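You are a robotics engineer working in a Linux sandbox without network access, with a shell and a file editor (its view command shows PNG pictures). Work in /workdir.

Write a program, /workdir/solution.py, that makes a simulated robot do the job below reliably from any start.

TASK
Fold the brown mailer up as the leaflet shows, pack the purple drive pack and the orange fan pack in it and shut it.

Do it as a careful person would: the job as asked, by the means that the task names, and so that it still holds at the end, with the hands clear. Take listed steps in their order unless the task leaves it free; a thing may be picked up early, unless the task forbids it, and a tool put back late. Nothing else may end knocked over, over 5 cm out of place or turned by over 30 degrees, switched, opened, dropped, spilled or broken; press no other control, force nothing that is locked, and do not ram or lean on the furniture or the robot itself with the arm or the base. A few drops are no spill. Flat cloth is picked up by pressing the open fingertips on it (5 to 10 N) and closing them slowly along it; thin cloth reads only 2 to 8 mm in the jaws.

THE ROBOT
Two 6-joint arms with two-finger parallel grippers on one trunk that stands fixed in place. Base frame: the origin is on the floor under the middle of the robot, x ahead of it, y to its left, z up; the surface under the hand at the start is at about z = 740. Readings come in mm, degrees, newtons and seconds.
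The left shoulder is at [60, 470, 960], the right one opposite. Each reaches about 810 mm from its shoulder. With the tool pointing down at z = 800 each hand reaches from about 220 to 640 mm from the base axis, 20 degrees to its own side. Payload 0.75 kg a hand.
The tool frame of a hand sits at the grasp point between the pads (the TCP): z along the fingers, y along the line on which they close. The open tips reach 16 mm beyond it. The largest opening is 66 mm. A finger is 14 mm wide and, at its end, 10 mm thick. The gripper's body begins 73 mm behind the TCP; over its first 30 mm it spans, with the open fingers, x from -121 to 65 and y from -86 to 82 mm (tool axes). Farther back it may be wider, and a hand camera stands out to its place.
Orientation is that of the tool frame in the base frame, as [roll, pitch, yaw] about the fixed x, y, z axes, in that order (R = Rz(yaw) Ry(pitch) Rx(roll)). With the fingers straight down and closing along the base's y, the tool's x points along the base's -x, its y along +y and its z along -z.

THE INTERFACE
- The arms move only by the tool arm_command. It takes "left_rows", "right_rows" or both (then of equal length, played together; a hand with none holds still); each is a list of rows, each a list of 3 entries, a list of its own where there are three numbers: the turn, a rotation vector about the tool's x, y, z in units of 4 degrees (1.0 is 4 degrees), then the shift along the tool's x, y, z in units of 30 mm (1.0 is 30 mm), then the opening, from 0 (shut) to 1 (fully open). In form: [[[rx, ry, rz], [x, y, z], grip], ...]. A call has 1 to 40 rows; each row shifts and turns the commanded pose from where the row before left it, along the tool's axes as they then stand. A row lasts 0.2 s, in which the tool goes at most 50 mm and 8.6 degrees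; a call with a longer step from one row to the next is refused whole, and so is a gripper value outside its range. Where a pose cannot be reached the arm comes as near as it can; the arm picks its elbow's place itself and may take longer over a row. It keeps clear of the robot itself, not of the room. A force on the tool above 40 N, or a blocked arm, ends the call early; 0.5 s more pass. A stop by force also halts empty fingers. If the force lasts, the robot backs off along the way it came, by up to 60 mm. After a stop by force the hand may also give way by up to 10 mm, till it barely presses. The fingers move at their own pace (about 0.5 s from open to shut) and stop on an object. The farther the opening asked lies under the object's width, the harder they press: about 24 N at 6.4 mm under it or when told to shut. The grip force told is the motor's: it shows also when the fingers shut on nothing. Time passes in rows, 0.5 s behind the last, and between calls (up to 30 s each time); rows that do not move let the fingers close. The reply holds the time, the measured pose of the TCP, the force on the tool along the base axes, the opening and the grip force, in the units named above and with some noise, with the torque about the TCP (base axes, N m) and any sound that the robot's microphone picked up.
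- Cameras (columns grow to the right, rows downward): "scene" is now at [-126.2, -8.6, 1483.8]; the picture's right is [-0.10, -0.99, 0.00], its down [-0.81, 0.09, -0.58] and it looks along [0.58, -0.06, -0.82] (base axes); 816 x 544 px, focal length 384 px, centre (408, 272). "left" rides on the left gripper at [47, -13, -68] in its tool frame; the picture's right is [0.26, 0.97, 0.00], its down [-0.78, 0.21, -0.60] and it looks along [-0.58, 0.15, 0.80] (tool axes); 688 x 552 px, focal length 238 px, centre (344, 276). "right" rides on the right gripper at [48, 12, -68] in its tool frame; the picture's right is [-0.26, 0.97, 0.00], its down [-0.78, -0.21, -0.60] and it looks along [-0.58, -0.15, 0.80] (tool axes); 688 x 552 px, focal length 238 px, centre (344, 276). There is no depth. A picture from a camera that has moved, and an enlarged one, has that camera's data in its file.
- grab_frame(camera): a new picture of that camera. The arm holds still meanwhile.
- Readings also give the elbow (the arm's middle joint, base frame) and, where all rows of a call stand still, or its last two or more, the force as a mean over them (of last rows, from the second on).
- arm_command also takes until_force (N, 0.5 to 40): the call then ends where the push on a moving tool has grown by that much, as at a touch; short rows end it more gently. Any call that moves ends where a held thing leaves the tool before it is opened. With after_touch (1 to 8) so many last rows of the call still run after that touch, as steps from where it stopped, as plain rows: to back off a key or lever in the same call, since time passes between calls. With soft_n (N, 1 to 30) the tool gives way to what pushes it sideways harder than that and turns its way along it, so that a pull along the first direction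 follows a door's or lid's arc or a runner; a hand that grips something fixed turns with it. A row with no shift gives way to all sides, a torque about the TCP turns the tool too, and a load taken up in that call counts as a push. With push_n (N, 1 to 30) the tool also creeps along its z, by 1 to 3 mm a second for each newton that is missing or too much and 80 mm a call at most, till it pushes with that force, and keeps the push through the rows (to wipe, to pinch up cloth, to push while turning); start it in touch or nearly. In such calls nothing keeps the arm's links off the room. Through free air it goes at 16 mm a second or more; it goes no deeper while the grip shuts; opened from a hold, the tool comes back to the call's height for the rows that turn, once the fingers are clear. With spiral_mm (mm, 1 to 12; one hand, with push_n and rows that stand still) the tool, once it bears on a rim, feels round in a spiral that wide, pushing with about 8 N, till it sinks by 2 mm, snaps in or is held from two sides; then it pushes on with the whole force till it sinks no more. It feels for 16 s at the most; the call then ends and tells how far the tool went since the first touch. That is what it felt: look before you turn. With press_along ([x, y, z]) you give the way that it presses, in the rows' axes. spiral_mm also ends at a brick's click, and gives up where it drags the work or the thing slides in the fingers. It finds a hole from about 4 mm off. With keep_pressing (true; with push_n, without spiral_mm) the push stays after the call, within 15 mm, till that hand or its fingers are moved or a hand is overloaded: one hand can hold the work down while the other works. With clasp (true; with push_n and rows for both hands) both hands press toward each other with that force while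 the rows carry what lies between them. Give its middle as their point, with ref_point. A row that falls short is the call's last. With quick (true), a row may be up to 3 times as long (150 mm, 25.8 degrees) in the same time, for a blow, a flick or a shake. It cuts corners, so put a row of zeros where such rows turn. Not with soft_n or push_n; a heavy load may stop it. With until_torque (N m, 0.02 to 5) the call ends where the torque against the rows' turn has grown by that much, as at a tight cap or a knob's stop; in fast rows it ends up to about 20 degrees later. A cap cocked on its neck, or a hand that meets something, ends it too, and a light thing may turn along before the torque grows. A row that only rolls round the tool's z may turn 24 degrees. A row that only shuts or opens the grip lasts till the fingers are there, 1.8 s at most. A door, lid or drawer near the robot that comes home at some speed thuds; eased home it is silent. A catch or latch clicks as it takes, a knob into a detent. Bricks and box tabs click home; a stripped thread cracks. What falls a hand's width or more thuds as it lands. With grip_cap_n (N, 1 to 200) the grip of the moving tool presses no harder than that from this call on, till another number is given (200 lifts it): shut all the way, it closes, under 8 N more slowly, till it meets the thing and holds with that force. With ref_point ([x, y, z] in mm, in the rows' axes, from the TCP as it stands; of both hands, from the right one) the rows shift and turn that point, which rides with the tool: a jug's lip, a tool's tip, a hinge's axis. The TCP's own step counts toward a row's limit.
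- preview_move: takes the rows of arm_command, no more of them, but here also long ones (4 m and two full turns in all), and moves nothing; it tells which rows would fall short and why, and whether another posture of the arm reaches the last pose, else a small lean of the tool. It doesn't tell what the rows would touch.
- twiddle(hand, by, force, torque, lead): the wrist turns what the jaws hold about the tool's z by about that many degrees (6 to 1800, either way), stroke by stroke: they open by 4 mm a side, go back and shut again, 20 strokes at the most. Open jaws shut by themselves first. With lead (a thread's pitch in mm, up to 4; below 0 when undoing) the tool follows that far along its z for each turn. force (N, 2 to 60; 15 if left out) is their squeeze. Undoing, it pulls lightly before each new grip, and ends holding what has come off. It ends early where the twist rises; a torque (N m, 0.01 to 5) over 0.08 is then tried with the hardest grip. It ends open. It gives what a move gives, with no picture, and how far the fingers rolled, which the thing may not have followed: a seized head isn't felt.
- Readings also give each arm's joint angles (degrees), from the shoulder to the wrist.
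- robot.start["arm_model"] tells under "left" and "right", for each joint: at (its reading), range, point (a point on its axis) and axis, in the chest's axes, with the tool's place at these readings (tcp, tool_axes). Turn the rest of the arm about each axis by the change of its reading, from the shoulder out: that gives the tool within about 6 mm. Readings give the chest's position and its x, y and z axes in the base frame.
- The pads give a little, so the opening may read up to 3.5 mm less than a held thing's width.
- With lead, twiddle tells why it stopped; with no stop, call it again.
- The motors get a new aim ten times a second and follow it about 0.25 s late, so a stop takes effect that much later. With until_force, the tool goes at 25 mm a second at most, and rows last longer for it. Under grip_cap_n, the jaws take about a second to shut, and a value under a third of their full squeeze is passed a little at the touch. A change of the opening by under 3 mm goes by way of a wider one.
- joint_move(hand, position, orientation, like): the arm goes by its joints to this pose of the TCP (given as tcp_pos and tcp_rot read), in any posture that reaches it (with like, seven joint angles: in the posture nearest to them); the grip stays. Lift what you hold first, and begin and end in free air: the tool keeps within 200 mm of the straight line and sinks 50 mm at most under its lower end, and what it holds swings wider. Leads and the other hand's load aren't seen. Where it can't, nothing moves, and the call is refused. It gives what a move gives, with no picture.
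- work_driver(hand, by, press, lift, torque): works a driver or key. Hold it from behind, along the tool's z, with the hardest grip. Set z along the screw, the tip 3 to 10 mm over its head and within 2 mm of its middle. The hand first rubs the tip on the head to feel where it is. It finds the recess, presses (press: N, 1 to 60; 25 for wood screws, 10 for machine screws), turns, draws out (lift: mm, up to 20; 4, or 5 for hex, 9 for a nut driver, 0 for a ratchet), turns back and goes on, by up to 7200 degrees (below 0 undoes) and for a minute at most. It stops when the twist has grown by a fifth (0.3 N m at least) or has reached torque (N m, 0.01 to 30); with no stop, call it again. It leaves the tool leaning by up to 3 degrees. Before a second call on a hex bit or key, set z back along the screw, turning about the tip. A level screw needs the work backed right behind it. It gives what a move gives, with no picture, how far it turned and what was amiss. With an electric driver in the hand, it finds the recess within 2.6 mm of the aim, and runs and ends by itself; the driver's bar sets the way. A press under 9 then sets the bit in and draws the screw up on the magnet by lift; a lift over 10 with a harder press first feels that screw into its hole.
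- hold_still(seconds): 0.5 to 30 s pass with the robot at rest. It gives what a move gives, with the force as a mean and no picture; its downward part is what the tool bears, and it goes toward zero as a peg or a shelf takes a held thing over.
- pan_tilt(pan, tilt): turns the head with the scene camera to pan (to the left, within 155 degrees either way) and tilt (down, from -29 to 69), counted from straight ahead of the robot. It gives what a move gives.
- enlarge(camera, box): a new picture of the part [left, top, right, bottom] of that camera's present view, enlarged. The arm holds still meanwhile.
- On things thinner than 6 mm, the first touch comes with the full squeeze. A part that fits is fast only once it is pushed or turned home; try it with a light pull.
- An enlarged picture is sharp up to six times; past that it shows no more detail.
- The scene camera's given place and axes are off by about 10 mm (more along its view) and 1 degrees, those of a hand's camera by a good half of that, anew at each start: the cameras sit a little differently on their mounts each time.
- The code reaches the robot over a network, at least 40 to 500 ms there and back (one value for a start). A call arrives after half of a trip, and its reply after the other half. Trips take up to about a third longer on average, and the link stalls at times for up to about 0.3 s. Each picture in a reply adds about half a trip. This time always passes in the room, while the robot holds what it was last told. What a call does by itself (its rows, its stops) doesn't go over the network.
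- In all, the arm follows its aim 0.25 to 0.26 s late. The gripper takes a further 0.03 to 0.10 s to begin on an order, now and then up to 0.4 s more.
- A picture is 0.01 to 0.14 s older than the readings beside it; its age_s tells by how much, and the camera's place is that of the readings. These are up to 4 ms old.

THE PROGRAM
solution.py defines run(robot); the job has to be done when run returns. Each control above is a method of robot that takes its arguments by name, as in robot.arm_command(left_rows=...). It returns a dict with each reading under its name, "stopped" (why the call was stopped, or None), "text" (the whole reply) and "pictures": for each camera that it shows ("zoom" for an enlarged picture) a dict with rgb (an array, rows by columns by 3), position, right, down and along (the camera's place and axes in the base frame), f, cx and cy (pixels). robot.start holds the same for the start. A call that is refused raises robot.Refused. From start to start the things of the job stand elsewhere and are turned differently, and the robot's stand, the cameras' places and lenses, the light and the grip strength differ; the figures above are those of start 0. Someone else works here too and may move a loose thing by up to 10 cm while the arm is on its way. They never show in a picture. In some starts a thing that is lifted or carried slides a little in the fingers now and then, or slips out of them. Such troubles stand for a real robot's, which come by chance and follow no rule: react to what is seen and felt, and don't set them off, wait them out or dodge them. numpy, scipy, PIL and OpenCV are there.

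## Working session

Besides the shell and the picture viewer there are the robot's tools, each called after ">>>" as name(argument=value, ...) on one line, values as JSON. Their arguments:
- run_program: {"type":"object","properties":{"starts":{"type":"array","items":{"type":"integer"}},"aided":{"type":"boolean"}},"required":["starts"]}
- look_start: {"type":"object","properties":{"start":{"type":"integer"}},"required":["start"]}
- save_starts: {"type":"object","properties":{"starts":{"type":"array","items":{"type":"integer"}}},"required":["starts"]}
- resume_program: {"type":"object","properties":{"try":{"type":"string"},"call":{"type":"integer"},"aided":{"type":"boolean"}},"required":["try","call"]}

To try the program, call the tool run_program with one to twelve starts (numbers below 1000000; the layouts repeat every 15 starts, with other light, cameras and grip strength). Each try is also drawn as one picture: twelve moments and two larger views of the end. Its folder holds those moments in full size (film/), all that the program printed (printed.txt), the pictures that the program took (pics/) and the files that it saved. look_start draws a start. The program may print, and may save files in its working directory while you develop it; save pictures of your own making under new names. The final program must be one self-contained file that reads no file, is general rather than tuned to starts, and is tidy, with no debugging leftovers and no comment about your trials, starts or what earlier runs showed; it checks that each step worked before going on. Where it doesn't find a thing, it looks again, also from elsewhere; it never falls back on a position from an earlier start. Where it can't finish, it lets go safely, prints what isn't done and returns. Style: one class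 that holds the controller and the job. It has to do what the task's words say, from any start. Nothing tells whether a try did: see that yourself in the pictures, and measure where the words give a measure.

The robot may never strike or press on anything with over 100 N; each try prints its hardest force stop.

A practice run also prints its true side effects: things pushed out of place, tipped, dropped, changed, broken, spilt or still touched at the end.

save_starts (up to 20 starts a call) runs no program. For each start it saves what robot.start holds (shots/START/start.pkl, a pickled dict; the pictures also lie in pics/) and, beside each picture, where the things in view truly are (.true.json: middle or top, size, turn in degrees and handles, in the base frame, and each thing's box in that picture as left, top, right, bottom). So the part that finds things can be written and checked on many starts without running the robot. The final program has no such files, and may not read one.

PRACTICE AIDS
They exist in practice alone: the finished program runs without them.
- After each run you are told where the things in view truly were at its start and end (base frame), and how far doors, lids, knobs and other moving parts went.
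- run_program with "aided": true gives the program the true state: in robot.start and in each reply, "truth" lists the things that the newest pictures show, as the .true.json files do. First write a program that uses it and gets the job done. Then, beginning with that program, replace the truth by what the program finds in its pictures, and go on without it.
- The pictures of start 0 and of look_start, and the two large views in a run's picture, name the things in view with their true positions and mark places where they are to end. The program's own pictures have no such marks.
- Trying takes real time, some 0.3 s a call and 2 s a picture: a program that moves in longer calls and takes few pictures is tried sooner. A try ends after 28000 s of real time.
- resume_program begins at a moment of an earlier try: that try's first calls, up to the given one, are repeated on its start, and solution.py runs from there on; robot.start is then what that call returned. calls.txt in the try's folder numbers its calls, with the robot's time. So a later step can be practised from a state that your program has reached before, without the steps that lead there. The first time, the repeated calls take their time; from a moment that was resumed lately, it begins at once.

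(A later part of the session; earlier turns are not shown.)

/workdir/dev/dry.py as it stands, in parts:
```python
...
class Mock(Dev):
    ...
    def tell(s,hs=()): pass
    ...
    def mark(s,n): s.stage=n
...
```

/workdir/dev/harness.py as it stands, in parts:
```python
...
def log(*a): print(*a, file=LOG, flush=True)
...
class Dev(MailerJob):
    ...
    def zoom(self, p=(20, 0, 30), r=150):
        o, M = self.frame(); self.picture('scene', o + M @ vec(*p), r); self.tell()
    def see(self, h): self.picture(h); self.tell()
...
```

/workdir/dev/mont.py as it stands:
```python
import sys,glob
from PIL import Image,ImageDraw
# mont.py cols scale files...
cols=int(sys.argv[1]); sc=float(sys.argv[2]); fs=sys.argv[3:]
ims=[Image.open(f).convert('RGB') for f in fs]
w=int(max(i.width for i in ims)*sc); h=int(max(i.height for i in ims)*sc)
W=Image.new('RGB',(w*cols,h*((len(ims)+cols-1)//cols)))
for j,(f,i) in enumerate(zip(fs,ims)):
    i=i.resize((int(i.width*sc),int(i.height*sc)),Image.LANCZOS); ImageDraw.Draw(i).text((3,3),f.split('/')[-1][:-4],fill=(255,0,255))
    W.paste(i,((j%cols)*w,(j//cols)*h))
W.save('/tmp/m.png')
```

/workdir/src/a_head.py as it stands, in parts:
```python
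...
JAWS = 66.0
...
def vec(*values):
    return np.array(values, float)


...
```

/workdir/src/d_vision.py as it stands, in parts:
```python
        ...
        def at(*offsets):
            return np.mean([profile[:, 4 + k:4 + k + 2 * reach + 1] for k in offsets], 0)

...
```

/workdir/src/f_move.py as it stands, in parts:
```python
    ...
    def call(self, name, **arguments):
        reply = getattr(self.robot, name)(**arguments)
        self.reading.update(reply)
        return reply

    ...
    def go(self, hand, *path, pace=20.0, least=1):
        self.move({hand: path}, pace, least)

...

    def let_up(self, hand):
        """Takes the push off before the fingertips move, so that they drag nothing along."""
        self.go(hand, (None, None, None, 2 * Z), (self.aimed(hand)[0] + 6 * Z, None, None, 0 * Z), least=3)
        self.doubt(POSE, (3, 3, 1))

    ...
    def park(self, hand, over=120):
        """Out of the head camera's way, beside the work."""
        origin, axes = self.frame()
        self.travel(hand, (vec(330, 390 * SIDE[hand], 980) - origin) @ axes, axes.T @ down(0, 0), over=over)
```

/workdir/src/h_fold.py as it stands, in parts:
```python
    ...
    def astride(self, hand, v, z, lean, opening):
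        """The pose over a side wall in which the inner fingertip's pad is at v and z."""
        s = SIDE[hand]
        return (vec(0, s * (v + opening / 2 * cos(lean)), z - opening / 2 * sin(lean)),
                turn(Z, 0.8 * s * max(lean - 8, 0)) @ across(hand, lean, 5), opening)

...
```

```bash
cd /workdir; cat src/b_kin.py src/c_model.py src/d_vision.py src/e_find.py src/g_job.py
```

```text
    # ---------------------------------------------------------------- arm geometry

    @staticmethod
    def forward(hand, q):
        """TCP, tool axes, and a point and an axis of each joint, in the base frame."""
        s = SIDE[hand]
        p, R, points, axes = vec(60, 470 * s, 960), np.eye(3), [], []
        for axis, angle, link in ((-s * Z, q[0], (0, 0, 0)), (V, q[1], (59.55, 0, 300)), (V, q[2] - 90, (300, 0, 0)),
                                  (-s * U, q[3], (0, 0, 0)), (V, q[4], (0, 0, 0)), (-s * U, q[5], (199.8, 0, 0))):
            points.append(p)
            axes.append(R @ axis)
            R = R @ turn(axis, angle)
            p = p + R @ link
        return p, np.c_[-R[:, 2], R[:, 1], R[:, 0]], np.array(points), np.array(axes)

    @staticmethod
    def inverse(hand, p, R):
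        """Joint angles for a pose of the TCP, or None beyond the reach."""
        s = SIDE[hand]
        w = p - 199.8 * R[:, 2] - (60, 470 * s, 960)
        d, upper, fore = np.linalg.norm(w), np.hypot(59.55, 300), 300
        if d >= upper + fore:
            return None
        waist, rise, a, b = np.degrees([np.arctan2(w[1], w[0]), np.arcsin(w[2] / d),
                                        np.arccos((upper ** 2 + d * d - fore ** 2) / (2 * upper * d)),
                                        np.arccos((fore ** 2 + d * d - upper ** 2) / (2 * fore * d))])
        shoulder = 90 - rise - a - np.degrees(np.arctan2(59.55, 300))
        wrist = (turn(Z, waist) @ turn(V, b - rise)).T @ np.c_[R[:, 2], R[:, 1], -R[:, 0]]
        e = Rotation.from_matrix(wrist).as_euler('XYX', degrees=True)
        return vec(-s * waist, shoulder, b - rise + 90 - shoulder, -s * e[0], e[1], -s * e[2])

    def read_pose(self, hand):
        return vec(*self.reading[hand + '_tcp_pos']), Rotation.from_euler('xyz', self.reading[hand + '_tcp_rot'], degrees=True).as_matrix()

    def joints(self, hand):
        return self.inverse(hand, *self.read_pose(hand))

    # ---------------------------------------------------------------- the mailer's model

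    def build_model(self):
        """Hinges, convex outlines, and points along all edges and creases."""
        self.panels = blank()
        self.names = list(self.panels)
        self.hinges, self.hulls, rows = [], [], []
        self.carries = np.eye(len(self.names), dtype=bool)
        outlines = [np.float32(panel[2]) for panel in self.panels.values()]
        for k, (parent, way, _) in enumerate(self.panels.values()):
            line = outlines[k]
            self.hinges.append((vec(*line[0], 1), np.cross(way, Z)))
            if parent:
                self.carries[:, k] |= self.carries[:, self.names.index(parent)]
            hull = cv2.convexHull(line)[:, 0].astype(float)
            along = np.roll(hull, -1, 0) - hull
            normals = np.c_[along[:, 1], -along[:, 0]] / np.linalg.norm(along, axis=1)[:, None]
            self.hulls.append((normals, (normals * hull).sum(1)))
            sense = np.sign(cv2.contourArea(line, oriented=True))
            for i, (a, b) in enumerate(zip(line, np.roll(line, -1, 0))):
                length = np.linalg.norm(b - a)
                tangent = sense * (b - a) / length
                n = int(length / 4)
                for point in a + np.outer((np.arange(n) + 0.5) / max(n, 1), b - a):
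                    crease = i == len(line) - 1
                    shared = any(cv2.pointPolygonTest(o, point.tolist(), True) > -0.3
                                 for j, o in enumerate(outlines) if j != k)
                    if parent and (crease or not shared):
                        rows.append((k, crease, *point, 1, *tangent, 0))
        rows = np.array(rows, float)
        self.owner, self.crease = rows[:, 0].astype(int), rows[:, 1] > 0
        self.flat, self.tangents = rows[:, 2:5], rows[:, 5:8]

    def index(self, name):
        return 2 + self.names.index(name)

    def angle(self, name):
        return self.x[self.index(name)]

    def placed(self, x):
        """Rotation and shift that take each panel from the flat blank to the base frame."""
        Rs, ts = [turn(Z, x[2])], [vec(x[0], x[1], TABLE)]
        for k in range(1, len(self.names)):
            j = self.names.index(self.panels[self.names[k]][0])
            point, axis = self.hinges[k]
            R = turn(axis, x[2 + k])
            Rs.append(Rs[j] @ R)
            ts.append(ts[j] + Rs[j] @ (point - R @ point))
        return np.array(Rs), np.array(ts)

    def hits(self, Rs, ts, eye, points):
        """For each ray from the eye and each panel: how far beyond the ray's point it is met, or inf."""
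        result = np.full((len(points), len(Rs)), np.inf)
        reach = np.linalg.norm(points - eye, axis=1)
        for k, (normals, limits) in enumerate(self.hulls):
            origin, rays = Rs[k].T @ (eye - ts[k]), (points - eye) @ Rs[k]
            share = (1 - origin[2]) / (rays[:, 2] + 1e-12)
            inside = ((origin[:2] + share[:, None] * rays[:, :2]) @ normals.T <= limits + 0.7).all(1) & (share > 0)
            result[inside, k] = ((share - 1) * reach)[inside]
        return result

    def panel(self, name, folds):
        """A panel's rotation and shift in the mailer's frame, with some folds at given angles."""
        x = self.x.copy()
        x[POSE] = 0
        for fold, angle in folds.items():
            x[self.index(fold)] = angle
        Rs, ts = self.placed(x)
        k = self.names.index(name)
        return Rs[k], ts[k] - TABLE * Z

    # ---------------------------------------------------------------- seeing

    def start_estimate(self):
        """The mailer's pose and folds, and the errors of cameras and joints, are estimated together."""
        self.x, spread = np.zeros(61), np.zeros(61)
        spread[HEAD] = 8, 8, 14, 1, 1, 1
        self.mounts = {}
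        for hand in HANDS:
            spread[OFFSET[hand]] = 1, 1, 1, 2, 2, 2
            spread[MOUNT[hand]] = 4, 4, 7, 0.6, 0.6, 0.6
            p, R = self.read_pose(hand)
            eye, axes = self.given_camera(self.reading['pictures'][hand])
            self.mounts[hand] = R.T @ (eye - p), R.T @ axes
        self.P = np.diag(spread ** 2)

    def doubt(self, where, spread, value=None):
        """Widen the estimate of some unknowns; with a value, start them afresh."""
        i = np.atleast_1d(np.arange(len(self.x))[where])
        if value is not None:
            self.x[i] = value
            self.P[i, :] = self.P[:, i] = 0
        self.P[i, i] += np.square(spread)

    @staticmethod
    def given_camera(picture):
        axes = np.c_[picture['right'], picture['down'], picture['along']]
        return vec(*picture['position']), Rotation.from_matrix(axes).as_matrix()

    def camera(self, view, x):
        """The camera's true place and axes, and the twist by which each unknown moves it."""
        spin, shift = np.zeros((len(x), 3)), np.zeros((len(x), 3))
        name = view['camera']
        if name == 'scene':
            own, (eye, axes) = HEAD, self.given_camera(view)
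        else:
            own = MOUNT[name]
            p, R, points, joints = self.forward(name, view['joints'] + x[OFFSET[name]] + x[PLAY[name]])
            eye, axes = p + R @ self.mounts[name][0], R @ self.mounts[name][1]
            spin[OFFSET[name]] = spin[PLAY[name]] = np.radians(joints)
            shift[OFFSET[name]] = shift[PLAY[name]] = np.cross(points, np.radians(joints))
        eye = eye + axes @ x[own][:3]
        spin[own][3:] = np.radians(axes.T)
        shift[own] = np.r_[axes.T, np.cross(eye, np.radians(axes.T))]
        return eye, axes @ turn(x[own][3:]), spin, shift

    @staticmethod
    def project(view, eye, axes, points):
        local = (points - eye) @ axes
        depth = np.maximum(local[..., 2], 1)
        return view['f'] * local[..., :2] / depth[..., None] + (view['cx'] - 0.5, view['cy'] - 0.5), depth

    @staticmethod
    def sample(image, pixels):
        return cv2.remap(image, np.float32(pixels), None, cv2.INTER_LINEAR, borderMode=cv2.BORDER_CONSTANT)

    def prepare(self, picture, camera):
        """Adds a picture's brownness, log brightness and freedom from the robot's dark parts."""
        view = dict(picture, camera=camera, joints=self.joints(camera) if camera in HANDS else None)
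        rgb = cv2.GaussianBlur(np.float32(picture['rgb']), (0, 0), 0.8) + 8
        brown, light = np.log(rgb[..., 0] / rgb[..., 2]), np.log(rgb.mean(2))
        dark = np.uint8(light < np.percentile(light, 95) - 1.15)
        dark = cv2.dilate(cv2.morphologyEx(dark, cv2.MORPH_OPEN, np.ones((7, 7))), np.ones((5, 5)))
        view['layers'] = np.dstack([brown, light, 1 - np.float32(dark)])
        return view

    def edges(self, view, x):
        """The model's edge points that the camera should see, and how they move in the picture with the unknowns."""
        Rs, ts = self.placed(x)
        eye, axes, spin, shift = self.camera(view, x)
        R = Rs[self.owner]
        points = np.einsum('nij,nj->ni', R, self.flat) + ts[self.owner]
        rays = (points - eye) / np.linalg.norm(points - eye, axis=1)[:, None]
        facing = (R[:, :, 2] * rays).sum(1)
        points = points - R[:, :, 2] * np.clip(facing / 0.15, -1, 1)[:, None]
        tangents = np.einsum('nij,nj->ni', R, self.tangents)
        across = np.cross(tangents, rays)
        slant = np.linalg.norm(across, axis=1)
        across *= (np.sign((across * np.cross(tangents, R[:, :, 2])).sum(1)) / (slant + 1e-9))[:, None]
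        pixels, depth = self.project(view, eye, axes, points)
        height, width = view['rgb'].shape[:2]
        keep = (depth > 25) & (slant > 0.3) & (np.abs(pixels - (width / 2, height / 2)) < (width / 2 - 4, height / 2 - 4)).all(1)
        keep &= ~self.crease | (np.abs(x[2 + self.owner]) > 30)
        keep = np.flatnonzero(keep)
        keep = keep[self.hits(Rs, ts, eye, points[keep]).min(1) > -4]
        points, pixels, depth, across, owner = points[keep], pixels[keep], depth[keep], across[keep], self.owner[keep]
        behind = self.hits(Rs, ts, eye, points + 3 * across).min(1)
        along = self.project(view, eye, axes, points + tangents[keep])[0] - pixels
        along /= np.linalg.norm(along, axis=1)[:, None]
        normals = along[:, ::-1] * (1, -1)
        normals *= np.sign((normals * (self.project(view, eye, axes, points + across)[0] - pixels)).sum(1))[:, None]
        centred = (pixels - (view['cx'] - 0.5, view['cy'] - 0.5)) / view['f']
        slope = np.c_[normals, -(normals * centred).sum(1)] @ axes.T * (view['f'] / depth)[:, None]
        spin, shift = -spin, -shift
        shift[:2] = U, V
        pivots = np.array([ts[0]] + [Rs[k] @ self.hinges[k][0] + ts[k] for k in range(1, len(Rs))])
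        spin[2:19] = np.radians([Z] + [Rs[k] @ self.hinges[k][1] for k in range(1, len(Rs))])
        shift[2:19] = np.cross(pivots, spin[2:19])
        jacobian = slope @ shift.T + np.cross(points, slope) @ spin.T
        jacobian[:, 2:19] *= self.carries[:, owner].T
        slit = (np.abs(behind) < 5) & (np.abs(x[2 + owner]) < 10) & ~self.crease[keep]
        return dict(pixels=pixels, normals=normals, along=along, jacobian=jacobian, owner=owner, keep=keep,
                    outline=np.isinf(behind), scale=view['f'] / depth, weight=slant[keep] * ~slit)

    def strengths(self, view, edges, reach):
        """How much the picture looks like each edge, pixel by pixel across it, and where it can be seen."""
        steps = np.arange(-reach - 4, reach + 5)
        lines = edges['pixels'][:, None] + steps[:, None] * edges['normals'][:, None]
        profile = np.mean([self.sample(view['layers'], lines + k * edges['along'][:, None]) for k in (-2, 0, 2)], 0)

        def at(*offsets):
            return np.mean([profile[:, 4 + k:4 + k + 2 * reach + 1] for k in offsets], 0)

        inner, outer = at(-3, -2, -1), at(1, 2, 3)
        step = inner - outer
        free = at(-4, -2, 0, 2, 4)[..., 2] > 0.98
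        outline = np.clip(step[..., 0] / 0.26, 0, 1.3) * (step[..., 0] < 0.65)
        line = np.minimum(at(-4, -3)[..., 1], at(3, 4)[..., 1]) - at(-1, 0, 1)[..., 1]
        inside = np.tanh(np.maximum(np.abs(step[..., 1]), 1.5 * line) / 0.2) * 0.9
        return np.where(edges['outline'][:, None], outline, inside) * free, free

    def support(self, view, x, slack=1.5):
        """For each panel, how much of its edge the picture bears out, and how much of it is in view."""
        edges = self.edges(view, x)
        if len(edges['owner']) < 2:
            return np.zeros((2, len(self.names)))
        strength, free = self.strengths(view, edges, 8)
        near = np.exp(-0.5 * (np.arange(-8, 9) / (1 + slack * edges['scale'][:, None])) ** 2)
        seen = edges['weight'] * free[:, 8] * np.where(edges['outline'], 1, 0.6)
        found = np.minimum(strength * near, 1).max(1)
        return np.array([np.bincount(edges['owner'], w, len(self.names)) for w in (found * seen, seen)])

    def fit(self, view, commit=True):
        """Updates the estimate from one picture; returns the share of the edges in view that were found."""
        x, P = self.x.copy(), self.P
        edges = self.edges(view, x)
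        if len(edges['owner']) < 15:
            return 0.0
        x += self.search(view, edges)
        for slack in (3.0, 2.0, 1.4, 1.0, 1.0):
            edges = self.edges(view, x)
            if len(edges['owner']) < 15:
                return 0.0
            strength, free = self.strengths(view, edges, 12)
            width = 0.8 + slack * edges['scale']
            steps = np.arange(-12, 13)
            vote = strength ** 4 * np.exp(-0.5 * (steps / width[:, None]) ** 2)
            vote *= np.abs(steps - steps[vote.argmax(1)][:, None]) <= 2
            sure = vote.max(1) / (vote.max(1) + 0.08) * edges['weight']
            peak = strength ** 4 * (vote > 0)
            miss = (peak * steps).sum(1) / (peak.sum(1) + 1e-9)
            weight = sure / (1 + np.where(edges['outline'], 1.0, 2.5) * edges['scale']) ** 2
            H = edges['jacobian']
            gain = np.linalg.solve(np.eye(len(x)) + P @ (H.T * weight) @ H, P)
            x = self.x + gain @ (H.T * weight) @ (miss + H @ (x - self.x))
        found, seen = self.support(view, x).sum(1)
        self.debug = edges, miss, sure, free
        share = found / (seen + 4)
        if commit and share > 0.4:
            self.x, self.P = x, (gain + gain.T) / 2
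        return share

    def search(self, view, edges):
        """A coarse step of the unknowns that lays the edges on the picture's, by sampling the likely ones."""
        values, vectors = np.linalg.eigh(self.P)
        root = vectors * np.sqrt(np.maximum(values, 0))
        modes, sizes, back = np.linalg.svd(edges['jacobian'] @ root, full_matrices=False)
        n = max(1, min(10, int((sizes > 0.7 * np.sqrt(len(modes))).sum())))
        moves = modes[:, :n] * sizes[:n]
        reach = int(np.clip(3 * np.linalg.norm(moves, axis=1).max(), 8, 90))
        strength, free = self.strengths(view, edges, reach)
        strength = np.float32(np.where(free, np.minimum(strength, 1), 0.25))
        weight = edges['weight'] * np.where(edges['outline'], 1, 0.5)
        mean, spread, rows = np.zeros(n), 1.3 * np.eye(n), np.arange(len(moves))
        for blur in np.geomspace(max(reach / 10, 2), 1.5, 7):
            size = 2 * int(blur) + 1
            soft = cv2.GaussianBlur(cv2.dilate(strength, np.ones((1, size))), (2 * size + 1, 1), blur / 2)
            tries = np.vstack([mean, mean + self.random.standard_normal((700, n)) @ spread])
            cells = np.clip(np.rint(tries @ moves.T).astype(int) + reach, 0, 2 * reach)
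            order = np.argsort(1.5 * (tries ** 2).sum(1) - soft[rows, cells] @ weight)
            best = tries[order[:30]]
            mean = best[:10].mean(0)
            spread = 1.2 * np.linalg.cholesky(np.cov(best.T).reshape(n, n) + 1e-4 * np.eye(n)).T
        return root @ back[:n].T @ mean

    def expect(self, folds, spread=8):
        for name, angle in folds.items():
            self.doubt(self.index(name), spread, angle)

    def picture(self, camera, middle=None, radius=None):
        """A new picture; of the part round a point (base frame) if one is given."""
        if middle is None:
            return self.prepare(self.call('grab_frame', camera=camera)['pictures'][camera], camera)
        whole = self.whole_scene if camera == 'scene' else self.picture(camera)
        height, width = whole['rgb'].shape[:2]
        pixel, depth = self.project(whole, *self.camera(whole, self.x)[:2], middle)
        half = min(whole['f'] * radius / depth, height / 2) * vec(width / height, 1)
        pixel = np.clip(pixel, half, (width, height) - half)
        box = [int(round(k)) for k in (*(pixel - half), *(pixel + half))]
        return self.prepare(self.call('enlarge', camera=camera, box=box)['pictures']['zoom'], camera)

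    def view_of_mailer(self, camera):
        if camera in HANDS:
            self.doubt(PLAY[camera], (0.15, 0.2, 0.2, 0.3, 0.3, 0.4), 0)
            return self.picture(camera)
        origin, axes = self.frame()
        return self.picture(camera, origin + axes @ vec(60, 0, 20), 190)

    def look(self, camera):
        """Brings the estimate up to date with one picture; tells how well the model fitted."""
        return self.fit(self.view_of_mailer(camera))

    def top_view(self, view, image, xs, ys, height):
        points = np.dstack([*np.meshgrid(xs, ys), np.full((len(ys), len(xs)), TABLE + height)])
        return self.sample(image, self.project(view, *self.camera(view, self.x)[:2], points)[0])

    def match_blank(self, view):
        """Lays the flat outline on the picture in all poses; returns the best one and its score."""
        xs, ys = np.arange(-100, 950, 3.0), np.arange(-690, 690, 3.0)
        layers = self.top_view(view, view['layers'], xs, ys, 1)
        free = layers[..., 2] > 0.9
        bench = free & (np.abs(xs - 450) < 200) & (np.abs(ys) < 330)[:, None]
        levels = np.percentile(layers[..., 0][bench], (20, 90)) if bench.any() else (0, 1)
        brown = np.float32(np.clip((layers[..., 0] - np.mean(levels)) / 0.12, -1, 1) * free)
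        best = -1, None
        for yaw in range(-180, 180, 3):
            shape = np.zeros((191, 191), np.float32)
            for _, _, outline in self.panels.values():
                cv2.fillPoly(shape, [np.int32(np.rint(np.array(outline) @ turn(Z, yaw)[:2, :2].T / 3 + 95))], 1)
            shape = 2 * shape - cv2.dilate(shape, np.ones((17, 17)))
            _, score, _, (i, j) = cv2.minMaxLoc(cv2.matchTemplate(brown, shape / np.abs(shape).sum(), cv2.TM_CCORR))
            if score > best[0]:
                best = score, (xs[i + 95], ys[j + 95], yaw)
        return best

    def find_blank(self):
        for head in (None, (0, 50), (20, 50), (-20, 50)):
            if head:
                self.call('pan_tilt', pan=head[0], tilt=head[1])
            self.whole_scene = self.picture('scene')
            score, pose = self.match_blank(self.whole_scene)
            if score > 0.45:
                self.doubt(POSE, (20, 20, 4), pose)
                if self.fit(self.whole_scene) > 0.5 and self.look('scene') > 0.5:
                    return
        raise Failed('the flat mailer was not found')

    def fit_fingertips(self, view):
        """Fixes a hand camera on its mount by the upper corners of the open fingertips."""
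        hand = view['camera']
        own = MOUNT[hand]

        def corners(error):
            eye, axes = self.mounts[hand]
            half = self.reading[hand + '_gripper_width'] / 2
            return self.project(view, eye + axes @ error[:3], axes @ turn(error[3:]),
                                np.array([(8.7, -half, TIP), (8.7, half, TIP)]))[0]

        light = view['layers'][..., 1]
        dark = cv2.morphologyEx(np.uint8(light < np.percentile(light, 95) - 1.0), cv2.MORPH_OPEN, np.ones((2, 2)))
        parts = cv2.connectedComponents(dark)[1]
        expected, seen = corners(self.x[own]), []
        for pixel, inward in zip(expected, (1, -1)):
            rows, columns = np.nonzero(np.isin(parts, [k for k in np.unique(parts[-1]) if k]))
            points = np.c_[columns, rows]
            points = points[(np.abs(points - pixel) < (65, 55)).all(1)]
            if len(points) < 50:
                return False
            lead = points @ (0.6 * inward, -1)
            seen.append(points[lead > lead.max() - 1].mean(0) + (0.3 * inward - 0.5, -0.8))
        H = np.zeros((4, len(self.x)))
        H[:, own] = np.transpose([(corners(self.x[own] + step) - expected).ravel() for step in np.eye(6)])
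        miss, spread = (seen - expected).ravel(), H @ self.P @ H.T + np.eye(4)
        if miss @ np.linalg.solve(spread, miss) > 30:
            return False
        gain = self.P @ H.T @ np.linalg.inv(spread)
        self.x, self.P = self.x + gain @ miss, self.P - gain @ H @ self.P
        return True

    # ---------------------------------------------------------------- the job

    def survey(self):
        """Finds the blank, and learns each arm's and camera's errors by looking at it from several sides."""
        for hand in HANDS:
            self.park(hand)
            self.settle(hand)
        self.find_blank()
        for hand, s in SIDE.items():
            origin, axes = self.frame()
            fixed, good = False, 0
            for place, azimuth, tilt, roll in (((10, 80, 110), -30, 10, 0), ((50, 80, 90), -90, 30, 0), ((20, 70, 90), -60, 20, 120),
                                               ((90, 80, 80), -20, 35, 0), ((0, 140, 70), -60, 0, 0)):
                place = (vec(*place) * (1, s, 1) + (0, origin[1] * -0.3, 0)) @ axes
                self.travel(hand, place, axes.T @ down(s * azimuth, tilt, s * roll), JAWS, over=70)
                view = self.view_of_mailer(hand)
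                fixed = fixed or self.fit_fingertips(view)
                good += self.fit(view) > 0.6
            if not fixed or good < 3:
                raise Failed(f'the {hand} camera could not be matched to the mailer')
            self.park(hand)
        self.look('scene')
```

```bash
cd /workdir; cat dev/harness.py dev/mk2.sh dev/last.sh dev/dry.py dev/geo.py; cat dev/layouts.txt
```

```text
# ======================================================================== dev harness
import pickle, copy, base64, traceback, time
np.set_printoptions(precision=1, suppress=True, linewidth=160)
LOG = open('log.txt', 'w')
def log(*a): print(*a, file=LOG, flush=True)
SHORT = {'front wall': 'front', 'back wall': 'back', 'lid': 'lid', 'tuck flap': 'tuck'}
for sn in HANDS:
    for n, k in (('front ear', 'front ear'), ('back ear', 'back ear'), ('outer wall', 'outer'), ('wall top', 'top'), ('inner wall', 'inner'), ('lid wing', 'wing')): SHORT[sn + ' ' + n] = sn + ' ' + k
def abbr(n): return {'front': 'F', 'back': 'B'}.get(n, n if ' ' not in n else n[0].upper() + ''.join(w[0] for w in n.split()[1:]))
class Dev(MailerJob):
    n = 0; CK = {}; verbose = True; T = {}; last = None; nv = 0; VIEWS = []
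    def call(self, name, **a):
        Dev.n += 1; r = super().call(name, **a)
        for l in r['text'].split('\n'):
            if any(w in l for w in ('sound', 'heard', 'short', 'click', 'thud')): log('   !!', Dev.n, l[:150])
        if r['stopped']: log('   !! stop', Dev.n, r['stopped'][:150])
        if name in ('grab_frame', 'enlarge'):
            for t in r.get('truth', []): Dev.T[t['name']] = t
        return r
    def truth(self):
        o = []; A = {}
        for t in self.reading.get('truth', []):
            if t['name'] == 'brown mailer':
                o.append(f"base{np.round((vec(*t['centre']) - self.frame()[0]) @ self.frame()[1]).astype(int)} {(t['yaw'] + 90 - self.x[2] + 180) % 360 - 180:.0f}" + (f" tilt{t['tilt']}" if t['tilt'] else ''))
            elif 'now' in t and t['name'][13:] in SHORT: A[SHORT[t['name'][13:]]] = t['now']
        self.A = {**getattr(self, 'A', {}), **A}
        return ' '.join(o + [f'{abbr(n)}={A[n]:.0f}' for n in self.names if abs(A.get(n, 0)) > 1])
    def tell(self, hs=()):
        o = f'#{Dev.n}'
        for h in hs:
            p = self.aimed(h)[0]
            o += f" {h[0]}{np.round(p).astype(int)} e{self.tip(h) - p} F{np.round(vec(*self.reading[h + '_contact_force']) @ self.frame()[1]).astype(int)} w{self.reading[h + '_gripper_width']:.1f}"
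        t = self.truth()
        if hs or t != Dev.last: log(o, '|', t if t != Dev.last else '')
        Dev.last = t
    def play(self, tracks):
        try: super().play(tracks)
        finally:
            if self.verbose and not getattr(self, 'quiet', 0): self.tell(tracks)
    def travel(self, *a, **k):
        self.quiet = getattr(self, 'quiet', 0) + 1
        try: super().travel(*a, **k)
        finally: self.quiet -= 1
    def clearance(self, *a):
        c = super().clearance(*a)
        if c < 8 and c < getattr(self, 'minc', 99) - 1: self.minc = c; log('   clearance', round(c, 1), 'at', Dev.n)
        return c
    def fit(self, view, commit=True):
        x0, P0 = self.x.copy(), self.P.copy(); s = super().fit(view, commit)
        if commit:
            t = self.truth(); Dev.last = t
            est = ' '.join(f'{abbr(n)}={self.angle(n):.0f}' for n in self.names[1:] if abs(self.angle(n)) > 2 and abs(self.angle(n) - self.A.get(n, 0)) > 3)
            log(f"#{Dev.n} v{Dev.nv} {view['camera']} {s:.2f} pose{self.x[:3]} d{self.x[:3] - x0[:3]} | {t}", '| EST ' + est if est else '')
            cv2.imwrite(f'v{Dev.nv:03d}.jpg', view['rgb'][:, :, ::-1], [1, 97])
            Dev.VIEWS.append(dict({k: v for k, v in view.items() if k not in ('rgb', 'layers')}, i=Dev.nv, x0=x0, P0=P0, x=self.x.copy(), A=dict(self.A), mounts=self.mounts, aim=dict(self.aim), grip=dict(self.grip)))
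            pickle.dump(Dev.VIEWS, open('views.pkl', 'wb')); Dev.nv += 1
        return s
    def zoom(self, p=(20, 0, 30), r=150):
        o, M = self.frame(); self.picture('scene', o + M @ vec(*p), r); self.tell()
    def see(self, h): self.picture(h); self.tell()
    def wait(self, t): self.call('hold_still', seconds=t); self.tell()
    def cheat(self):
        self.truth()
        for n, a in self.A.items(): self.doubt(self.index(n), 1, a)
    def mark(self, name):
        d = {k: v for k, v in self.__dict__.items() if k in ('x', 'P', 'sent', 'aim', 'load', 'grip', 'mounts', 'A', 'packs', 'others', 'done', 'whole_scene', 'edge')}
        if 'whole_scene' in d: d['whole_scene'] = {k: (v if k != 'rgb' else v.shape) for k, v in d['whole_scene'].items() if k != 'layers'}
        d['reading'] = {k: v for k, v in self.reading.items() if k not in ('pictures', 'arm_model', 'truth', 'text')}
        Dev.CK[name] = (Dev.n, copy.deepcopy(d)); pickle.dump(Dev.CK, open('ck.pkl', 'wb')); log(f'== {name} call {Dev.n} t={self.reading["time"]:.0f}')
def run(robot):
    if 'RESUME' in globals():
        j = Dev.__new__(Dev); j.robot = robot; j.random = np.random.default_rng(0); j.build_model()
        sig = lambda r: np.r_[r['left_tcp_pos'], r['right_tcp_pos'], r['time']]
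        Dev.n, d = min(pickle.loads(base64.b64decode(RESUME)), key=lambda c: 0)
        j.__dict__.update(d); j.reading.update(robot.start)
        j.whole_scene['rgb'] = np.zeros(j.whole_scene['rgb'], 'u1')
    else: j = Dev(robot)
    try: job(j)
    except Failed as e: log('FAILED', e); print('FAILED', e); j.zoom()
    except Exception: log(traceback.format_exc()); print('CRASH')
# mk2.sh [RUNDIR MARK] < job   -> dev solution.py
cd /workdir; cat src/[a-y]*.py dev/harness.py > solution.py; cat >> solution.py
if [ -n "$1" ]; then python3 -c "
import pickle,base64,sys,glob
d=sorted(glob.glob('runs/$1*'))[-1]; c=pickle.load(open(d+'/ck.pkl','rb'))['$2']; print('resume',d,'call',c[0],file=sys.stderr)
print('RESUME=',repr(base64.b64encode(pickle.dumps([c])).decode()))" >> solution.py; fi
python3 -c "import ast;ast.parse(open('solution.py').read())"
# last.sh START [cols scale firstPic]   (T=lines, W=width)
R=$(ls -d /workdir/runs/*_start$1 | tail -1); basename $R; cat $R/log.txt | cut -c1-${W:-220} | tail -${T:-200}; python3 2>/dev/null /workdir/dev/mont.py ${2:-3} ${3:-.6} $(ls $R/pics/*.png | tail -n ${4:-6})
"""dry.py [x,y,yaw ...]: run solution.py's job on a kinematic mock."""
import sys,os,pickle,io
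os.makedirs('/tmp/dry',exist_ok=True); os.chdir('/tmp/dry')
src=open('/workdir/solution.py').read(); exec(compile(src,'solution.py','exec'))
S=pickle.load(open('/workdir/shots/8/start.pkl','rb'))
DRY=True
class Mock(Dev):
    def call(s,name,**a):
        Dev.n+=1; s.rows+=len(a.get('left_rows') or a.get('right_rows') or []); return {'stopped':None,'text':''}
    def joints(s,h): return s.aim[h] if h in s.aim else MailerJob.joints(s,h)
    def look(s,c,*a,**k): return 1.
    def view_of_mailer(s,c): return None
    def fit(s,v,commit=True): return 1.
    def fit_fingertips(s,v): return True
    def find_blank(s): pass
    def picture(s,*a): pass
    def tell(s,hs=()): pass
    def cheat(s): pass
    def measure(s,*a,**k): return True
    def mark(s,n): s.stage=n
    def solve(s,h,p,R):
        q=MailerJob.solve(s,h,p,R)
        if q is None:
            o,M=s.frame(); r=s.inverse(h,o+M@(p-TIP*R[:,2]),M@R); s.why=None if r is None else (r-s.error(h)).round()
        return q
    def note(s,k,v,w):
        k=(s.stage,k)
        if v<s.worst.get(k,(1e9,))[0]: s.worst[k]=(v,w)
    def clearance(s,j,g):
        c=MailerJob.clearance(s,j,g); s.note('hands',c-10,s.line()); return 99
    def line(s):
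        f=sys._getframe(); L=[]
        while f:
            if f.f_code.co_filename=='solution.py' and f.f_code.co_name not in('play','move','go','travel'): L.append(f.f_lineno)
            f=f.f_back
        return L[:2]
    def play(s,tracks):
        Rs,ts=s.placed(s.x)
        for h,t in tracks.items():
            for q,g,F in t:
                p,R=s.forward(h,q)[:2]; X=s.body_points(h,g)@R.T+p; B=X[:6*63]
                s.note(h[0]+' platform',np.maximum(X[:,0]-184,X[:,2]-846).min(),s.line()); s.note(h[0]+' table',B[:,2].min()-TABLE-20,s.line())
                s.note(h[0]+' elbow',q[2]-18,s.line()); s.note(h[0]+' wrist',q[4]-12,s.line()); s.note(h[0]+' limit',min((q-LOW)[[0,1,3,5]].min(),(HIGH-q).min())-5,s.line()+[int(np.argmin(np.minimum(q-LOW,HIGH-q)))])
                for k,(n,l) in enumerate(s.hulls):
                    Y=(B-ts[k])@Rs[k]; d=np.maximum((Y[:,:2]@n.T-l).max(1),np.abs(Y[:,2]-1)-1); i=d.argmin(); s.note(h[0]+' '+['rail','motor','D405','arm','cube','wrist'][i//63]+'/'+abbr(s.names[k]),d[i]-6,s.line())
        MailerJob.play(s,tracks)
for P in ([tuple(map(float,a.split(','))) for a in sys.argv[1:]] or [(345,-30,0),(385,-20,0),(345,20,0),(385,90,0)]):
    j=Mock(type("R",(),dict(start=S,preview_move=lambda **k:dict(text="")))); j.worst={}; j.stage=''; j.rows=0; j.x[:3]=P; j.A={}
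    if 'RESUME' in globals() and len(sys.argv)==1:
        d=pickle.loads(base64.b64decode(RESUME))[0][1]; j.__dict__.update(d); P=j.x[:3].round()
    else:
        for h in HANDS: j.aim[h]=j.inverse(h,vec(330,390*SIDE[h],996),down(0,0))
    try: job(j); e=''
    except Failed as x: e=f'FAILED {x} q={getattr(j,"why","")} {[f.lineno for f in traceback.extract_tb(x.__traceback__) if f.filename=="solution.py" and f.name not in("play","move","go","travel")]}'
    print(P,f'{j.rows/5:.0f}s',e,'; '.join(f'{k[1]} {v:.0f} {w}' for k,(v,w) in j.worst.items() if v<0))
    if 'RESUME' in globals() and len(sys.argv)==1: break
"""offline geometry helpers: from geo import *"""
import glob,pickle
exec(''.join(open(f).read() for f in sorted(glob.glob('/workdir/src/[a-y]*.py'))))
np.set_printoptions(precision=0,suppress=True,linewidth=170)
S=pickle.load(open('/workdir/shots/8/start.pkl','rb'))
j=MailerJob(type('R',(),dict(start=S))); j.x[:3]=365,0,0
CAN=[(345,-30,0),(385,-20,0),(345,20,0),(385,90,0),(345,90,0)]
def q(h,p,R,P=None):
    if P is not None: j.x[:3]=P
    o,M=j.frame(); return j.inverse(h,o+M@(p-TIP*R[:,2]),M@R)
def margin(h,p,R,grip=0,can=CAN):
    """worst joint margin (deg) and platform margin (mm) over the canonical poses"""
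    m,pl=99,99
    for P in can:
        a=q(h,p,R,P)
        if a is None: return -99,pl
        m=min(m,(a-LOW).min(),(HIGH-a).min(),a[4]-8,a[2]-15)
        o,M=j.frame(); X=(j.body_points(h,grip)@R.T+p-TIP*R[:,2])@M.T+o
        pl=min(pl,np.maximum(X[:,0]-184,X[:,2]-846).min())
    return m,pl
PTS={}
for k,n in enumerate(j.names):
    o=np.float32(j.panels[n][2]); g=np.mgrid[o[:,0].min():o[:,0].max():4,o[:,1].min():o[:,1].max():4].reshape(2,-1).T
    g=g[(g@j.hulls[k][0].T<=j.hulls[k][1]+.01).all(1)]
    PTS[n]=np.r_[np.c_[g,np.ones(len(g))],j.flat[j.owner==k]]
PART=['rail','motor','D405','arm','cube','wrist']+[f'f{i//2}' for i in range(8)]
def gaps(h,p,R,grip,folds,skip=(),lim=12):
    """{part/panel: gap} below lim; skip = panels the fingers may touch"""
    x=j.x.copy(); x[:19]=0
    for n,a in folds.items(): x[j.index(n)]=a
    Rs,ts=j.placed(x); lo,hi=j.body(h,grip); out={}; c=p-TIP*R[:,2]
    for k,n in enumerate(j.names):
        X=(PTS[n]@Rs[k].T+ts[k]-TABLE*Z-c)@R
        d=np.linalg.norm(np.maximum(0,np.maximum(lo[:,None]-X,X-hi[:,None])),axis=2).min(1)-1
        if n in skip: d[6:]=99
        if d.min()<lim: out[PART[d.argmin()]+'/'+n]=round(d.min())
    z=(j.body_points(h,grip)@R.T+c)[:6*63,2]
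    if z.min()<lim+3: out[PART[z.argmin()//63]+'/table']=round(z.min()-3)
    return out
def on(name,u,v,folds):
    R,t=j.panel(name,folds); return R@vec(u,v,1)+t,R
398.0,115.0,30.0
330.0,-18.0,14.0
334.0,105.0,-10.0
366.0,-50.0,-3.0
321.0,50.0,31.0
344.0,103.0,-23.0
340.0,0.0,-16.0
402.0,-7.0,-34.0
330.0,-57.0,-2.0
379.0,54.0,-22.0
392.0,6.0,-6.0
353.0,-73.0,28.0
324.0,5.0,10.0
289.0,-82.0,-14.0
291.0,47.0,-36.0
```

```bash
cd /workdir; W=200 T=120 bash dev/last.sh 10
```

```text
038_start10
every row is in reach ['stopped', 'text', 'every row is in reach', 'truth', 'pictures'] [ 330.6  381.7 1001.8] [329.  383.  996.6]
left hand would fall short: row 1 (row 1: joint 5 at its end (1 is at the shoulder); short by 651.0 mm and 0.0 degrees; no clear posture reaches the last pose from here)
#96 v0 left 0.59 pose[398.7  10.5  -4.7] d[ 0.5  1.3 -0.1] | base[-1 -6  1] -0 F=89 B=83 lid=-19 Lfe=-13 Lbe=-1 
#100 v1 scene 0.85 pose[399.8  10.1  -4.9] d[ 1.1 -0.4 -0.3] | base[ 0 -6  1] -0 F=89 B=93 lid=-27 Lfe=-13 Lbe=-1 Rbe=-1 | EST lid=-23
#103 v2 right 0.67 pose[398.9   8.1  -5. ] d[-1.  -2.  -0.1] | base[ 1 -4  1] 0 B=93 lid=-27 Lbe=-1 Rbe=-1 | EST lid=-23
#111 v3 right 0.75 pose[398.7   7.9  -5. ] d[-0.2 -0.2 -0. ] | base[ 1 -3  1] 0 B=92 lid=-26 Lbe=-1 Rfe=-13 Rbe=88 | EST Rbe=92
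#112 r[ -75 -126   13] e[0.3 1.8 1.5] F[-1  0  1] w0.0 | base[ 1 -3  1] 0 F=89 B=92 lid=-26 Lbe=-1 Rfe=-13 Rbe=88
#113 r[-44 -70  13] e[-0.   0.1  0.4] F[ 0 -1  0] w27.6 | base[ 1 -3  1] 0 F=84 B=92 lid=-26 Lbe=-1 Rfe=147 Rbe=88
#115 r[ -24 -154   60] e[0.4 1.  1.6] F[0 0 0] w12.1 | base[ 1 -3  1] 0 B=92 lid=-26 Lbe=-1 Rfe=87 Rbe=88
#118 v4 scene 0.85 pose[398.7   8.6  -5. ] d[0.  0.7 0.1] | base[ 1 -4  1] -0 F=84 B=92 lid=-26 Lfe=-13 Lbe=-1 Rbe=88 | EST F=89 Rbe=92
#125 v5 scene 0.65 pose[400.5   6.1  -4.8] d[ 1.8 -2.5  0.2] | base[-1 -3  1] 1 Lfe=-13 | EST F=90 lid=-22
#129 v6 right 0.43 pose[400.7   3.7  -4.6] d[ 0.2 -2.4  0.2] | base[-2 -1  1] 1 F=84 B=83 lid=-18 Rfe=87 Rbe=88 | EST F=90 B=89 lid=-22
#133 v7 scene 0.85 pose[400.    3.6  -4.5] d[-0.7 -0.1  0.2] | base[ 1 -1  1] 0 F=84 B=87 lid=-20 Lbe=-1 Rfe=87 Rbe=88 | EST F=89
#136 v8 left 0.59 pose[399.9   3.7  -4.5] d[-0.1  0.1  0. ] | base[ 1 -1  1] 0 B=86 lid=-20 Rfe=87 Rbe=88 | EST F=89
#144 v9 left 0.81 pose[399.9   3.5  -4.4] d[ 0.  -0.1  0. ] | base[ 0 -1  1] -1 B=86 lid=-20 Lfe=-13 Lbe=88 Rfe=87 Rbe=88 | EST F=89 Lbe=73
#145 l[-75 126  13] e[0.6 1.9 0.2] F[1 0 0] w0.1 | 
#146 l[-44  70  13] e[ 2.1  1.9 -0. ] F[ 2 -1 -1] w27.3 | base[1 0 1] -1 F=84 B=85 lid=-19 Lfe=142 Lbe=88 Rfe=87 Rbe=88
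#148 l[-24 154  60] e[-0.6  2.2 -0.4] F[1 0 0] w11.4 | base[ 0 -1  1] -1 B=85 lid=-19 Lfe=84 Lbe=88 Rfe=87 Rbe=88
#151 v10 scene 0.85 pose[399.6   3.9  -4.9] d[-0.3  0.3 -0.5] | base[ 0 -1  1] -0 F=84 B=85 lid=-19 Lbe=88 Rfe=87 Rbe=88 | EST F=89 Lbe=84
== ears call 151 t=497
#155 v11 left 0.84 pose[399.8   4.   -5. ] d[ 0.2  0.1 -0. ] | base[ 1 -1  1] -0 B=87 lid=-21 Lfe=84 Rfe=87 Rbe=88 | EST F=89 Lbe=84
== near call 160 t=528
#161 l[ 0 94 26] e[ 2.  -5.8  8.7] F[ 0 -1  4] w11.7 | base[ 2 -2  1] -1 F=85 B=85 lid=-20 Lfe=90 Lbe=90 Lo=90 Lt=98 Li=65 Rbe=88
#162 l[ 0 90 40] e[ 0.3 -3.5  2.5] F[ 2 -3  0] w18.9 | base[ 2 -2  1] -1 F=85 B=85 lid=-19 Lfe=89 Lbe=89 Lo=88 Lt=88 Li=54 Rbe=88
tried A
#163 l[ 0 93 40] e[-1.1 -2.8  2.2] F[-3  1  1] w9.6 | base[ 1 -2  2] -0 F=85 B=85 lid=-19 Lfe=89 Lbe=89 Lo=89 Lt=96 Li=70 Rbe=88
#164 l[ 0 94 25] e[ 0.1 -3.2 13.2] F[-6  3 25] w10.2 | base[ 1 -1  1] -1 F=85 B=86 lid=-20 Lfe=89 Lbe=89 Lo=90 Lt=94 Li=71 Rbe=88
#165 l[ 0 93 25] e[ 1.  -4.3 13.4] F[-7  4 14] w10.2 | base[ 2 -2  1] -1 F=85 B=86 lid=-20 Lfe=91 Lbe=92 Lo=90 Lt=90 Li=75 Rbe=88
#166 l[ 0 90 40] e[ 0.3 -2.1  1.7] F[ 2 -2  0] w18.5 | base[ 2 -1  1] -1 F=85 B=86 lid=-20 Lfe=89 Lbe=89 Lo=88 Lt=84 Li=62 Rbe=88
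tried 4
#167 l[ 0 94 40] e[-0.3 -2.5  1.2] F[ 0 -1  0] w9.3 | base[ 2 -1  1] -1 F=85 B=86 lid=-20 Lfe=89 Lbe=89 Lo=89 Lt=93 Li=73 Rbe=88
#168 l[ 0 93 25] e[ 0.7 -2.8 12.3] F[-4  1 24] w10.2 | 
#169 l[ 0 93 25] e[ 0.9 -3.8 12.3] F[-7  3 11] w10.2 | base[ 2 -1  1] -1 F=85 B=86 lid=-20 Lfe=91 Lbe=91 Lo=90 Lt=88 Li=78 Rbe=88
#170 l[ 0 90 40] e[-0.1 -1.7  1.9] F[ 2 -2  0] w19.2 | base[ 2 -1  1] -1 F=85 B=86 lid=-20 Lfe=89 Lbe=89 Lo=88 Lt=82 Li=63 Rbe=88
tried 2.5
```

```bash
cd /workdir
cat > /tmp/job.py <<'E'
def job(j):
    h='left'; at=lambda *a: j.astride(h,*a)
    j.verbose=True
    j.go(h,at(72,22,2,28),pace=3); j.go(h,at(70,12,0,30),pace=3)
    j.go(h,at(80,11,0,19),pace=3); j.go(h,at(88,11,0,9),pace=2)
    j.go(h,at(93.5,12,0,0),least=4); j.zoom((0,60,30),90)
    j.go(h,at(93.5,12,0,0)+(8*Z,),least=4)
    j.go(h,at(81,14,0,21)+(0*Z,),least=3)
    j.go(h,at(81,40,0,21),least=3)
    j.go(h,(vec(0,90,90),)); j.see(h); j.park(h); j.zoom((0,60,50),120); j.mark('side1')
E
bash dev/mk2.sh 038 near < /tmp/job.py; python3 dev/dry.py
```

```text
[400.   4.  -5.] 19s  resume runs/038_start10 call 160
```

>>> resume_program(try="038_start10", call=160, aided=true)

```text
start 10: the program ran to its end; ended at 555 s after 15 calls; force stops 0; side effects: return box lid is still touched; return box right dust is still touched; picture: runs/039_start10/film.png
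truly, at the start (base frame, mm): brown mailer middle [392.0, 6.0, 741.0], turned -96.0 degrees; purple drive pack middle [620.0, 278.0, 748.0], turned 66.0 degrees; brown mailer inside top [396.0, 6.0, 742.0], turned -96.0 degrees; orange fan pack middle [399.0, -386.0, 748.0], turned 79.0 degrees; brown mailer right front ear middle [306.0, -100.0, 741.0], turned to -0.0 degrees (shut 90.0, open 0.0); brown mailer right wall top middle [376.0, -147.0, 741.0], turned to -0.0 degrees (shut 90.0, open 0.0); brown mailer right inner wall middle [373.0, -177.0, 741.0], turned to -0.0 degrees (shut 90.0, open 0.0); brown mailer right outer wall middle [379.0, -117.0, 741.0], turned to -0.0 degrees (shut 90.0, open 0.0); brown mailer right back ear middle [455.0, -115.0, 741.0], turned to 0.0 degrees (shut 90.0, open 0.0); brown mailer front wall middle [316.0, 14.0, 741.0], turned to 0.0 degrees (shut 90.0, open 0.0); brown mailer back wall middle [468.0, -2.0, 741.0], turned to -0.0 degrees (shut 90.0, open 0.0); brown mailer right lid wing middle [533.0, -117.0, 741.0], turned to 0.0 degrees (shut 90.0, open 0.0); brown mailer lid middle [543.0, -10.0, 741.0], turned to -0.0 degrees (shut 90.0, open 0.0); brown mailer left front ear middle [330.0, 128.0, 741.0], turned to -0.0 degrees (shut 90.0, open 0.0); brown mailer left outer wall middle [405.0, 130.0, 741.0], turned to -0.0 degrees (shut 90.0, open 0.0); black adapter pack middle [603.0, -237.0, 748.0], turned -55.0 degrees
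truly, at the end (base frame, mm): brown mailer middle [401.0, 3.0, 741.0], turned -96.0 degrees; purple drive pack middle [620.0, 278.0, 748.0], turned 66.0 degrees; brown mailer inside top [405.0, 2.0, 742.0], turned -96.0 degrees; orange fan pack middle [399.0, -386.0, 748.0], turned 79.0 degrees; brown mailer right lid wing middle [463.0, -112.0, 841.0], turned to 0.2 degrees (shut 90.0, open 0.0); brown mailer right back ear middle [422.0, -94.0, 769.0], turned to 88.6 degrees (shut 90.0, open 0.0); brown mailer lid middle [474.0, -4.0, 840.0], turned to -18.2 degrees (shut 90.0, open 0.0); brown mailer tuck flap middle [502.0, -7.0, 906.0], turned to 0.1 degrees (shut 90.0, open 0.0); brown mailer back wall middle [452.0, -2.0, 769.0], turned to 84.7 degrees (shut 90.0, open 0.0); brown mailer right front ear middle [362.0, -88.0, 769.0], turned to 87.0 degrees (shut 90.0, open 0.0); brown mailer right outer wall middle [389.0, -121.0, 741.0], turned to 0.2 degrees (shut 90.0, open 0.0); brown mailer right wall top middle [386.0, -151.0, 741.0], turned to 0.1 degrees (shut 90.0, open 0.0); brown mailer right inner wall middle [383.0, -180.0, 741.0], turned to -0.1 degrees (shut 90.0, open 0.0); brown mailer front wall middle [350.0, 8.0, 769.0], turned to 84.0 degrees (shut 90.0, open 0.0); brown mailer left lid wing middle [485.0, 103.0, 841.0], turned to -0.1 degrees (shut 90.0, open 0.0); brown mailer left back ear middle [441.0, 94.0, 769.0], turned to 87.0 degrees (shut 90.0, open 0.0)
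truly, parts that move: brown mailer right front ear turns from 90 (shut) to 0 (open) degrees: -0 at the start, -13.2 to 146.6 on the way, 87 at the end; brown mailer right wall top turns from 90 (shut) to 0 (open) degrees: -0 at the start, -0 to 0.1 on the way, 0.1 at the end; brown mailer right inner wall turns from 90 (shut) to 0 (open) degrees: -0 at the start, -0.1 to -0 on the way, -0.1 at the end; brown mailer right outer wall turns from 90 (shut) to 0 (open) degrees: -0 at the start, -0 to 0.2 on the way, 0.2 at the end; brown mailer right back ear turns from 90 (shut) to 0 (open) degrees: 0 at the start, -1.1 to 153.6 on the way, 88.6 at the end; brown mailer front wall turns from 90 (shut) to 0 (open) degrees: 0 at the start, 0 to 89.3 on the way, 84 at the end; brown mailer back wall turns from 90 (shut) to 0 (open) degrees: -0 at the start, -0 to 92 on the way, 84.7 at the end; brown mailer right lid wing turns from 90 (shut) to 0 (open) degrees: 0 at the start, -1.2 to 0.9 on the way, 0.2 at the end
```

```bash
cd /workdir; W=200 T=120 bash dev/last.sh 10 3 .6 3
```

```text
039_start10
#161 l[ 0 86 22] e[ 0.6 -2.5  2.9] F[ 0 -1  0] w28.2 | base[-1 -1  1] -1 F=84 B=84 lid=-18 Lfe=89 Lbe=89 Lo=89 Lt=93 Li=55 Rbe=89
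#162 l[ 0 85 12] e[ 0.3 -2.3  3.1] F[ 1 -1  0] w30.4 | base[-1 -1  1] -1 F=84 B=84 lid=-18 Lfe=89 Lbe=89 Lo=89 Lt=93 Li=59 Rbe=89
#163 l[ 0 89 11] e[-0.6 -1.7  1.6] F[ 0 -1  1] w18.8 | base[-1 -1  1] -1 F=84 B=84 lid=-18 Lfe=89 Lbe=89 Lo=89 Lt=93 Li=73 Rbe=89
   !! stop 164 stopped in row 5 (left hand): the held thing left the tool; the commanded pose is now the measured one
#165 l[ 0 92 11] e[ 5.9 -2.5  6.2] F[ 2  1 -1] w7.7 | base[ 3 -3  5] -1 tilt5 F=84 B=88 lid=-18 Lfe=90 Lbe=90 Lo=90 Lt=73 Li=106 Rbe=89
#165 l[ 0 92 11] e[ 5.9 -2.5  6.2] F[ 2  1 -1] w7.7 | 
#166 l[ 0 94 12] e[ 2.7 -2.6  4.5] F[ 2  0 -4] w5.9 | base[ 1 -3  4] -0 tilt3 F=84 B=87 lid=-18 Lfe=89 Lbe=89 Lo=90 Lt=72 Li=109 Rbe=89
#168 l[ 0 94 12] e[ 2.4 -1.4  5.6] F[ 1  2 -4] w5.9 | base[ 1 -2  5] -0 tilt3 F=84 B=87 lid=-18 Lfe=89 Lbe=89 Lo=90 Lt=72 Li=108 Rbe=89
#169 l[ 0 91 14] e[ 3.4 -5.1  9.3] F[ 2 -2  0] w21.3 | base[ 3 -1  1] -1 F=84 B=86 lid=-19 Lfe=89 Lbe=89 Lo=88 Lt=70 Li=88 Rbe=89
#170 l[ 0 91 40] e[ 3.9 -4.  10.1] F[-1  2 -1] w20.9 | base[ 2 -1  2] -1 tilt1 F=84 B=86 lid=-18 Lfe=89 Lbe=89 Lo=88 Lt=58 Li=70 Rbe=89
#171 l[ 0 90 90] e[ 3.2 -3.6 12. ] F[ 4 -3 -1] w20.4 | base[ 1 -1  1] -1 B=85 lid=-18 Lfe=84 Lbe=87 Lo=51 Lt=52 Li=61 Rfe=87 Rbe=89
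#175 | base[ 1 -1  1] -1 F=84 B=85 lid=-18 Lbe=87 Rfe=87 Rbe=89
== side1 call 175 t=555
```

```bash
cd /workdir; python3 - <<'E'
s=open('src/f_move.py').read()
s=s.replace('''    def let_up(self''','''    def squeeze(self, hand, opening, rows=2):
        """Moves the fingers alone, which no sudden giving of the card can stop."""
        self.grip[hand] = opening
        self.call('arm_command', **{hand + '_rows': rows * [[[0, 0, 0], [0, 0, 0], opening / JAWS]]})

    def let_up(self''')
open('src/f_move.py','w').write(s)
s=open('dev/harness.py').read()
s=s.replace('''    def travel(self''','''    def squeeze(self, h, *a, **k):
        super().squeeze(h, *a, **k)
        if self.verbose: self.tell([h])
    def travel(self''')
open('dev/harness.py','w').write(s)
E
cat > /tmp/job.py <<'E'
def job(j):
    h='left'; at=lambda *a: j.astride(h,*a)
    j.verbose=True
    def test(n):
        j.squeeze(h,22); log('tried',n)
        if j.A.get('left top',0)+j.A.get('left inner',0)>172: 
            j.go(h,(vec(0,93,90),None,None,0*Z)); j.see(h); j.park(h); j.zoom((0,60,50),120); j.mark('side1'); return True
    j.go(h,at(72,22,2,28),at(74,18,0,26),at(84,18,0,20),pace=3)
    for w,F in ((3.5,15),(3.5,25),(0,30)):
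        j.go(h,at(84,18,0,20)+(0*Z,),least=3)
        j.squeeze(h,0); j.squeeze(h,w)
        j.go(h,(vec(0,94,12),None,None,-F*Z),pace=1.5)
        j.go(h,(None,None,None,-3*Z),least=2)
        if test((w,F)): return
E
bash dev/mk2.sh 038 near < /tmp/job.py; python3 dev/dry.py
```

```text
[400.   4.  -5.] 17s  resume runs/038_start10 call 160
```

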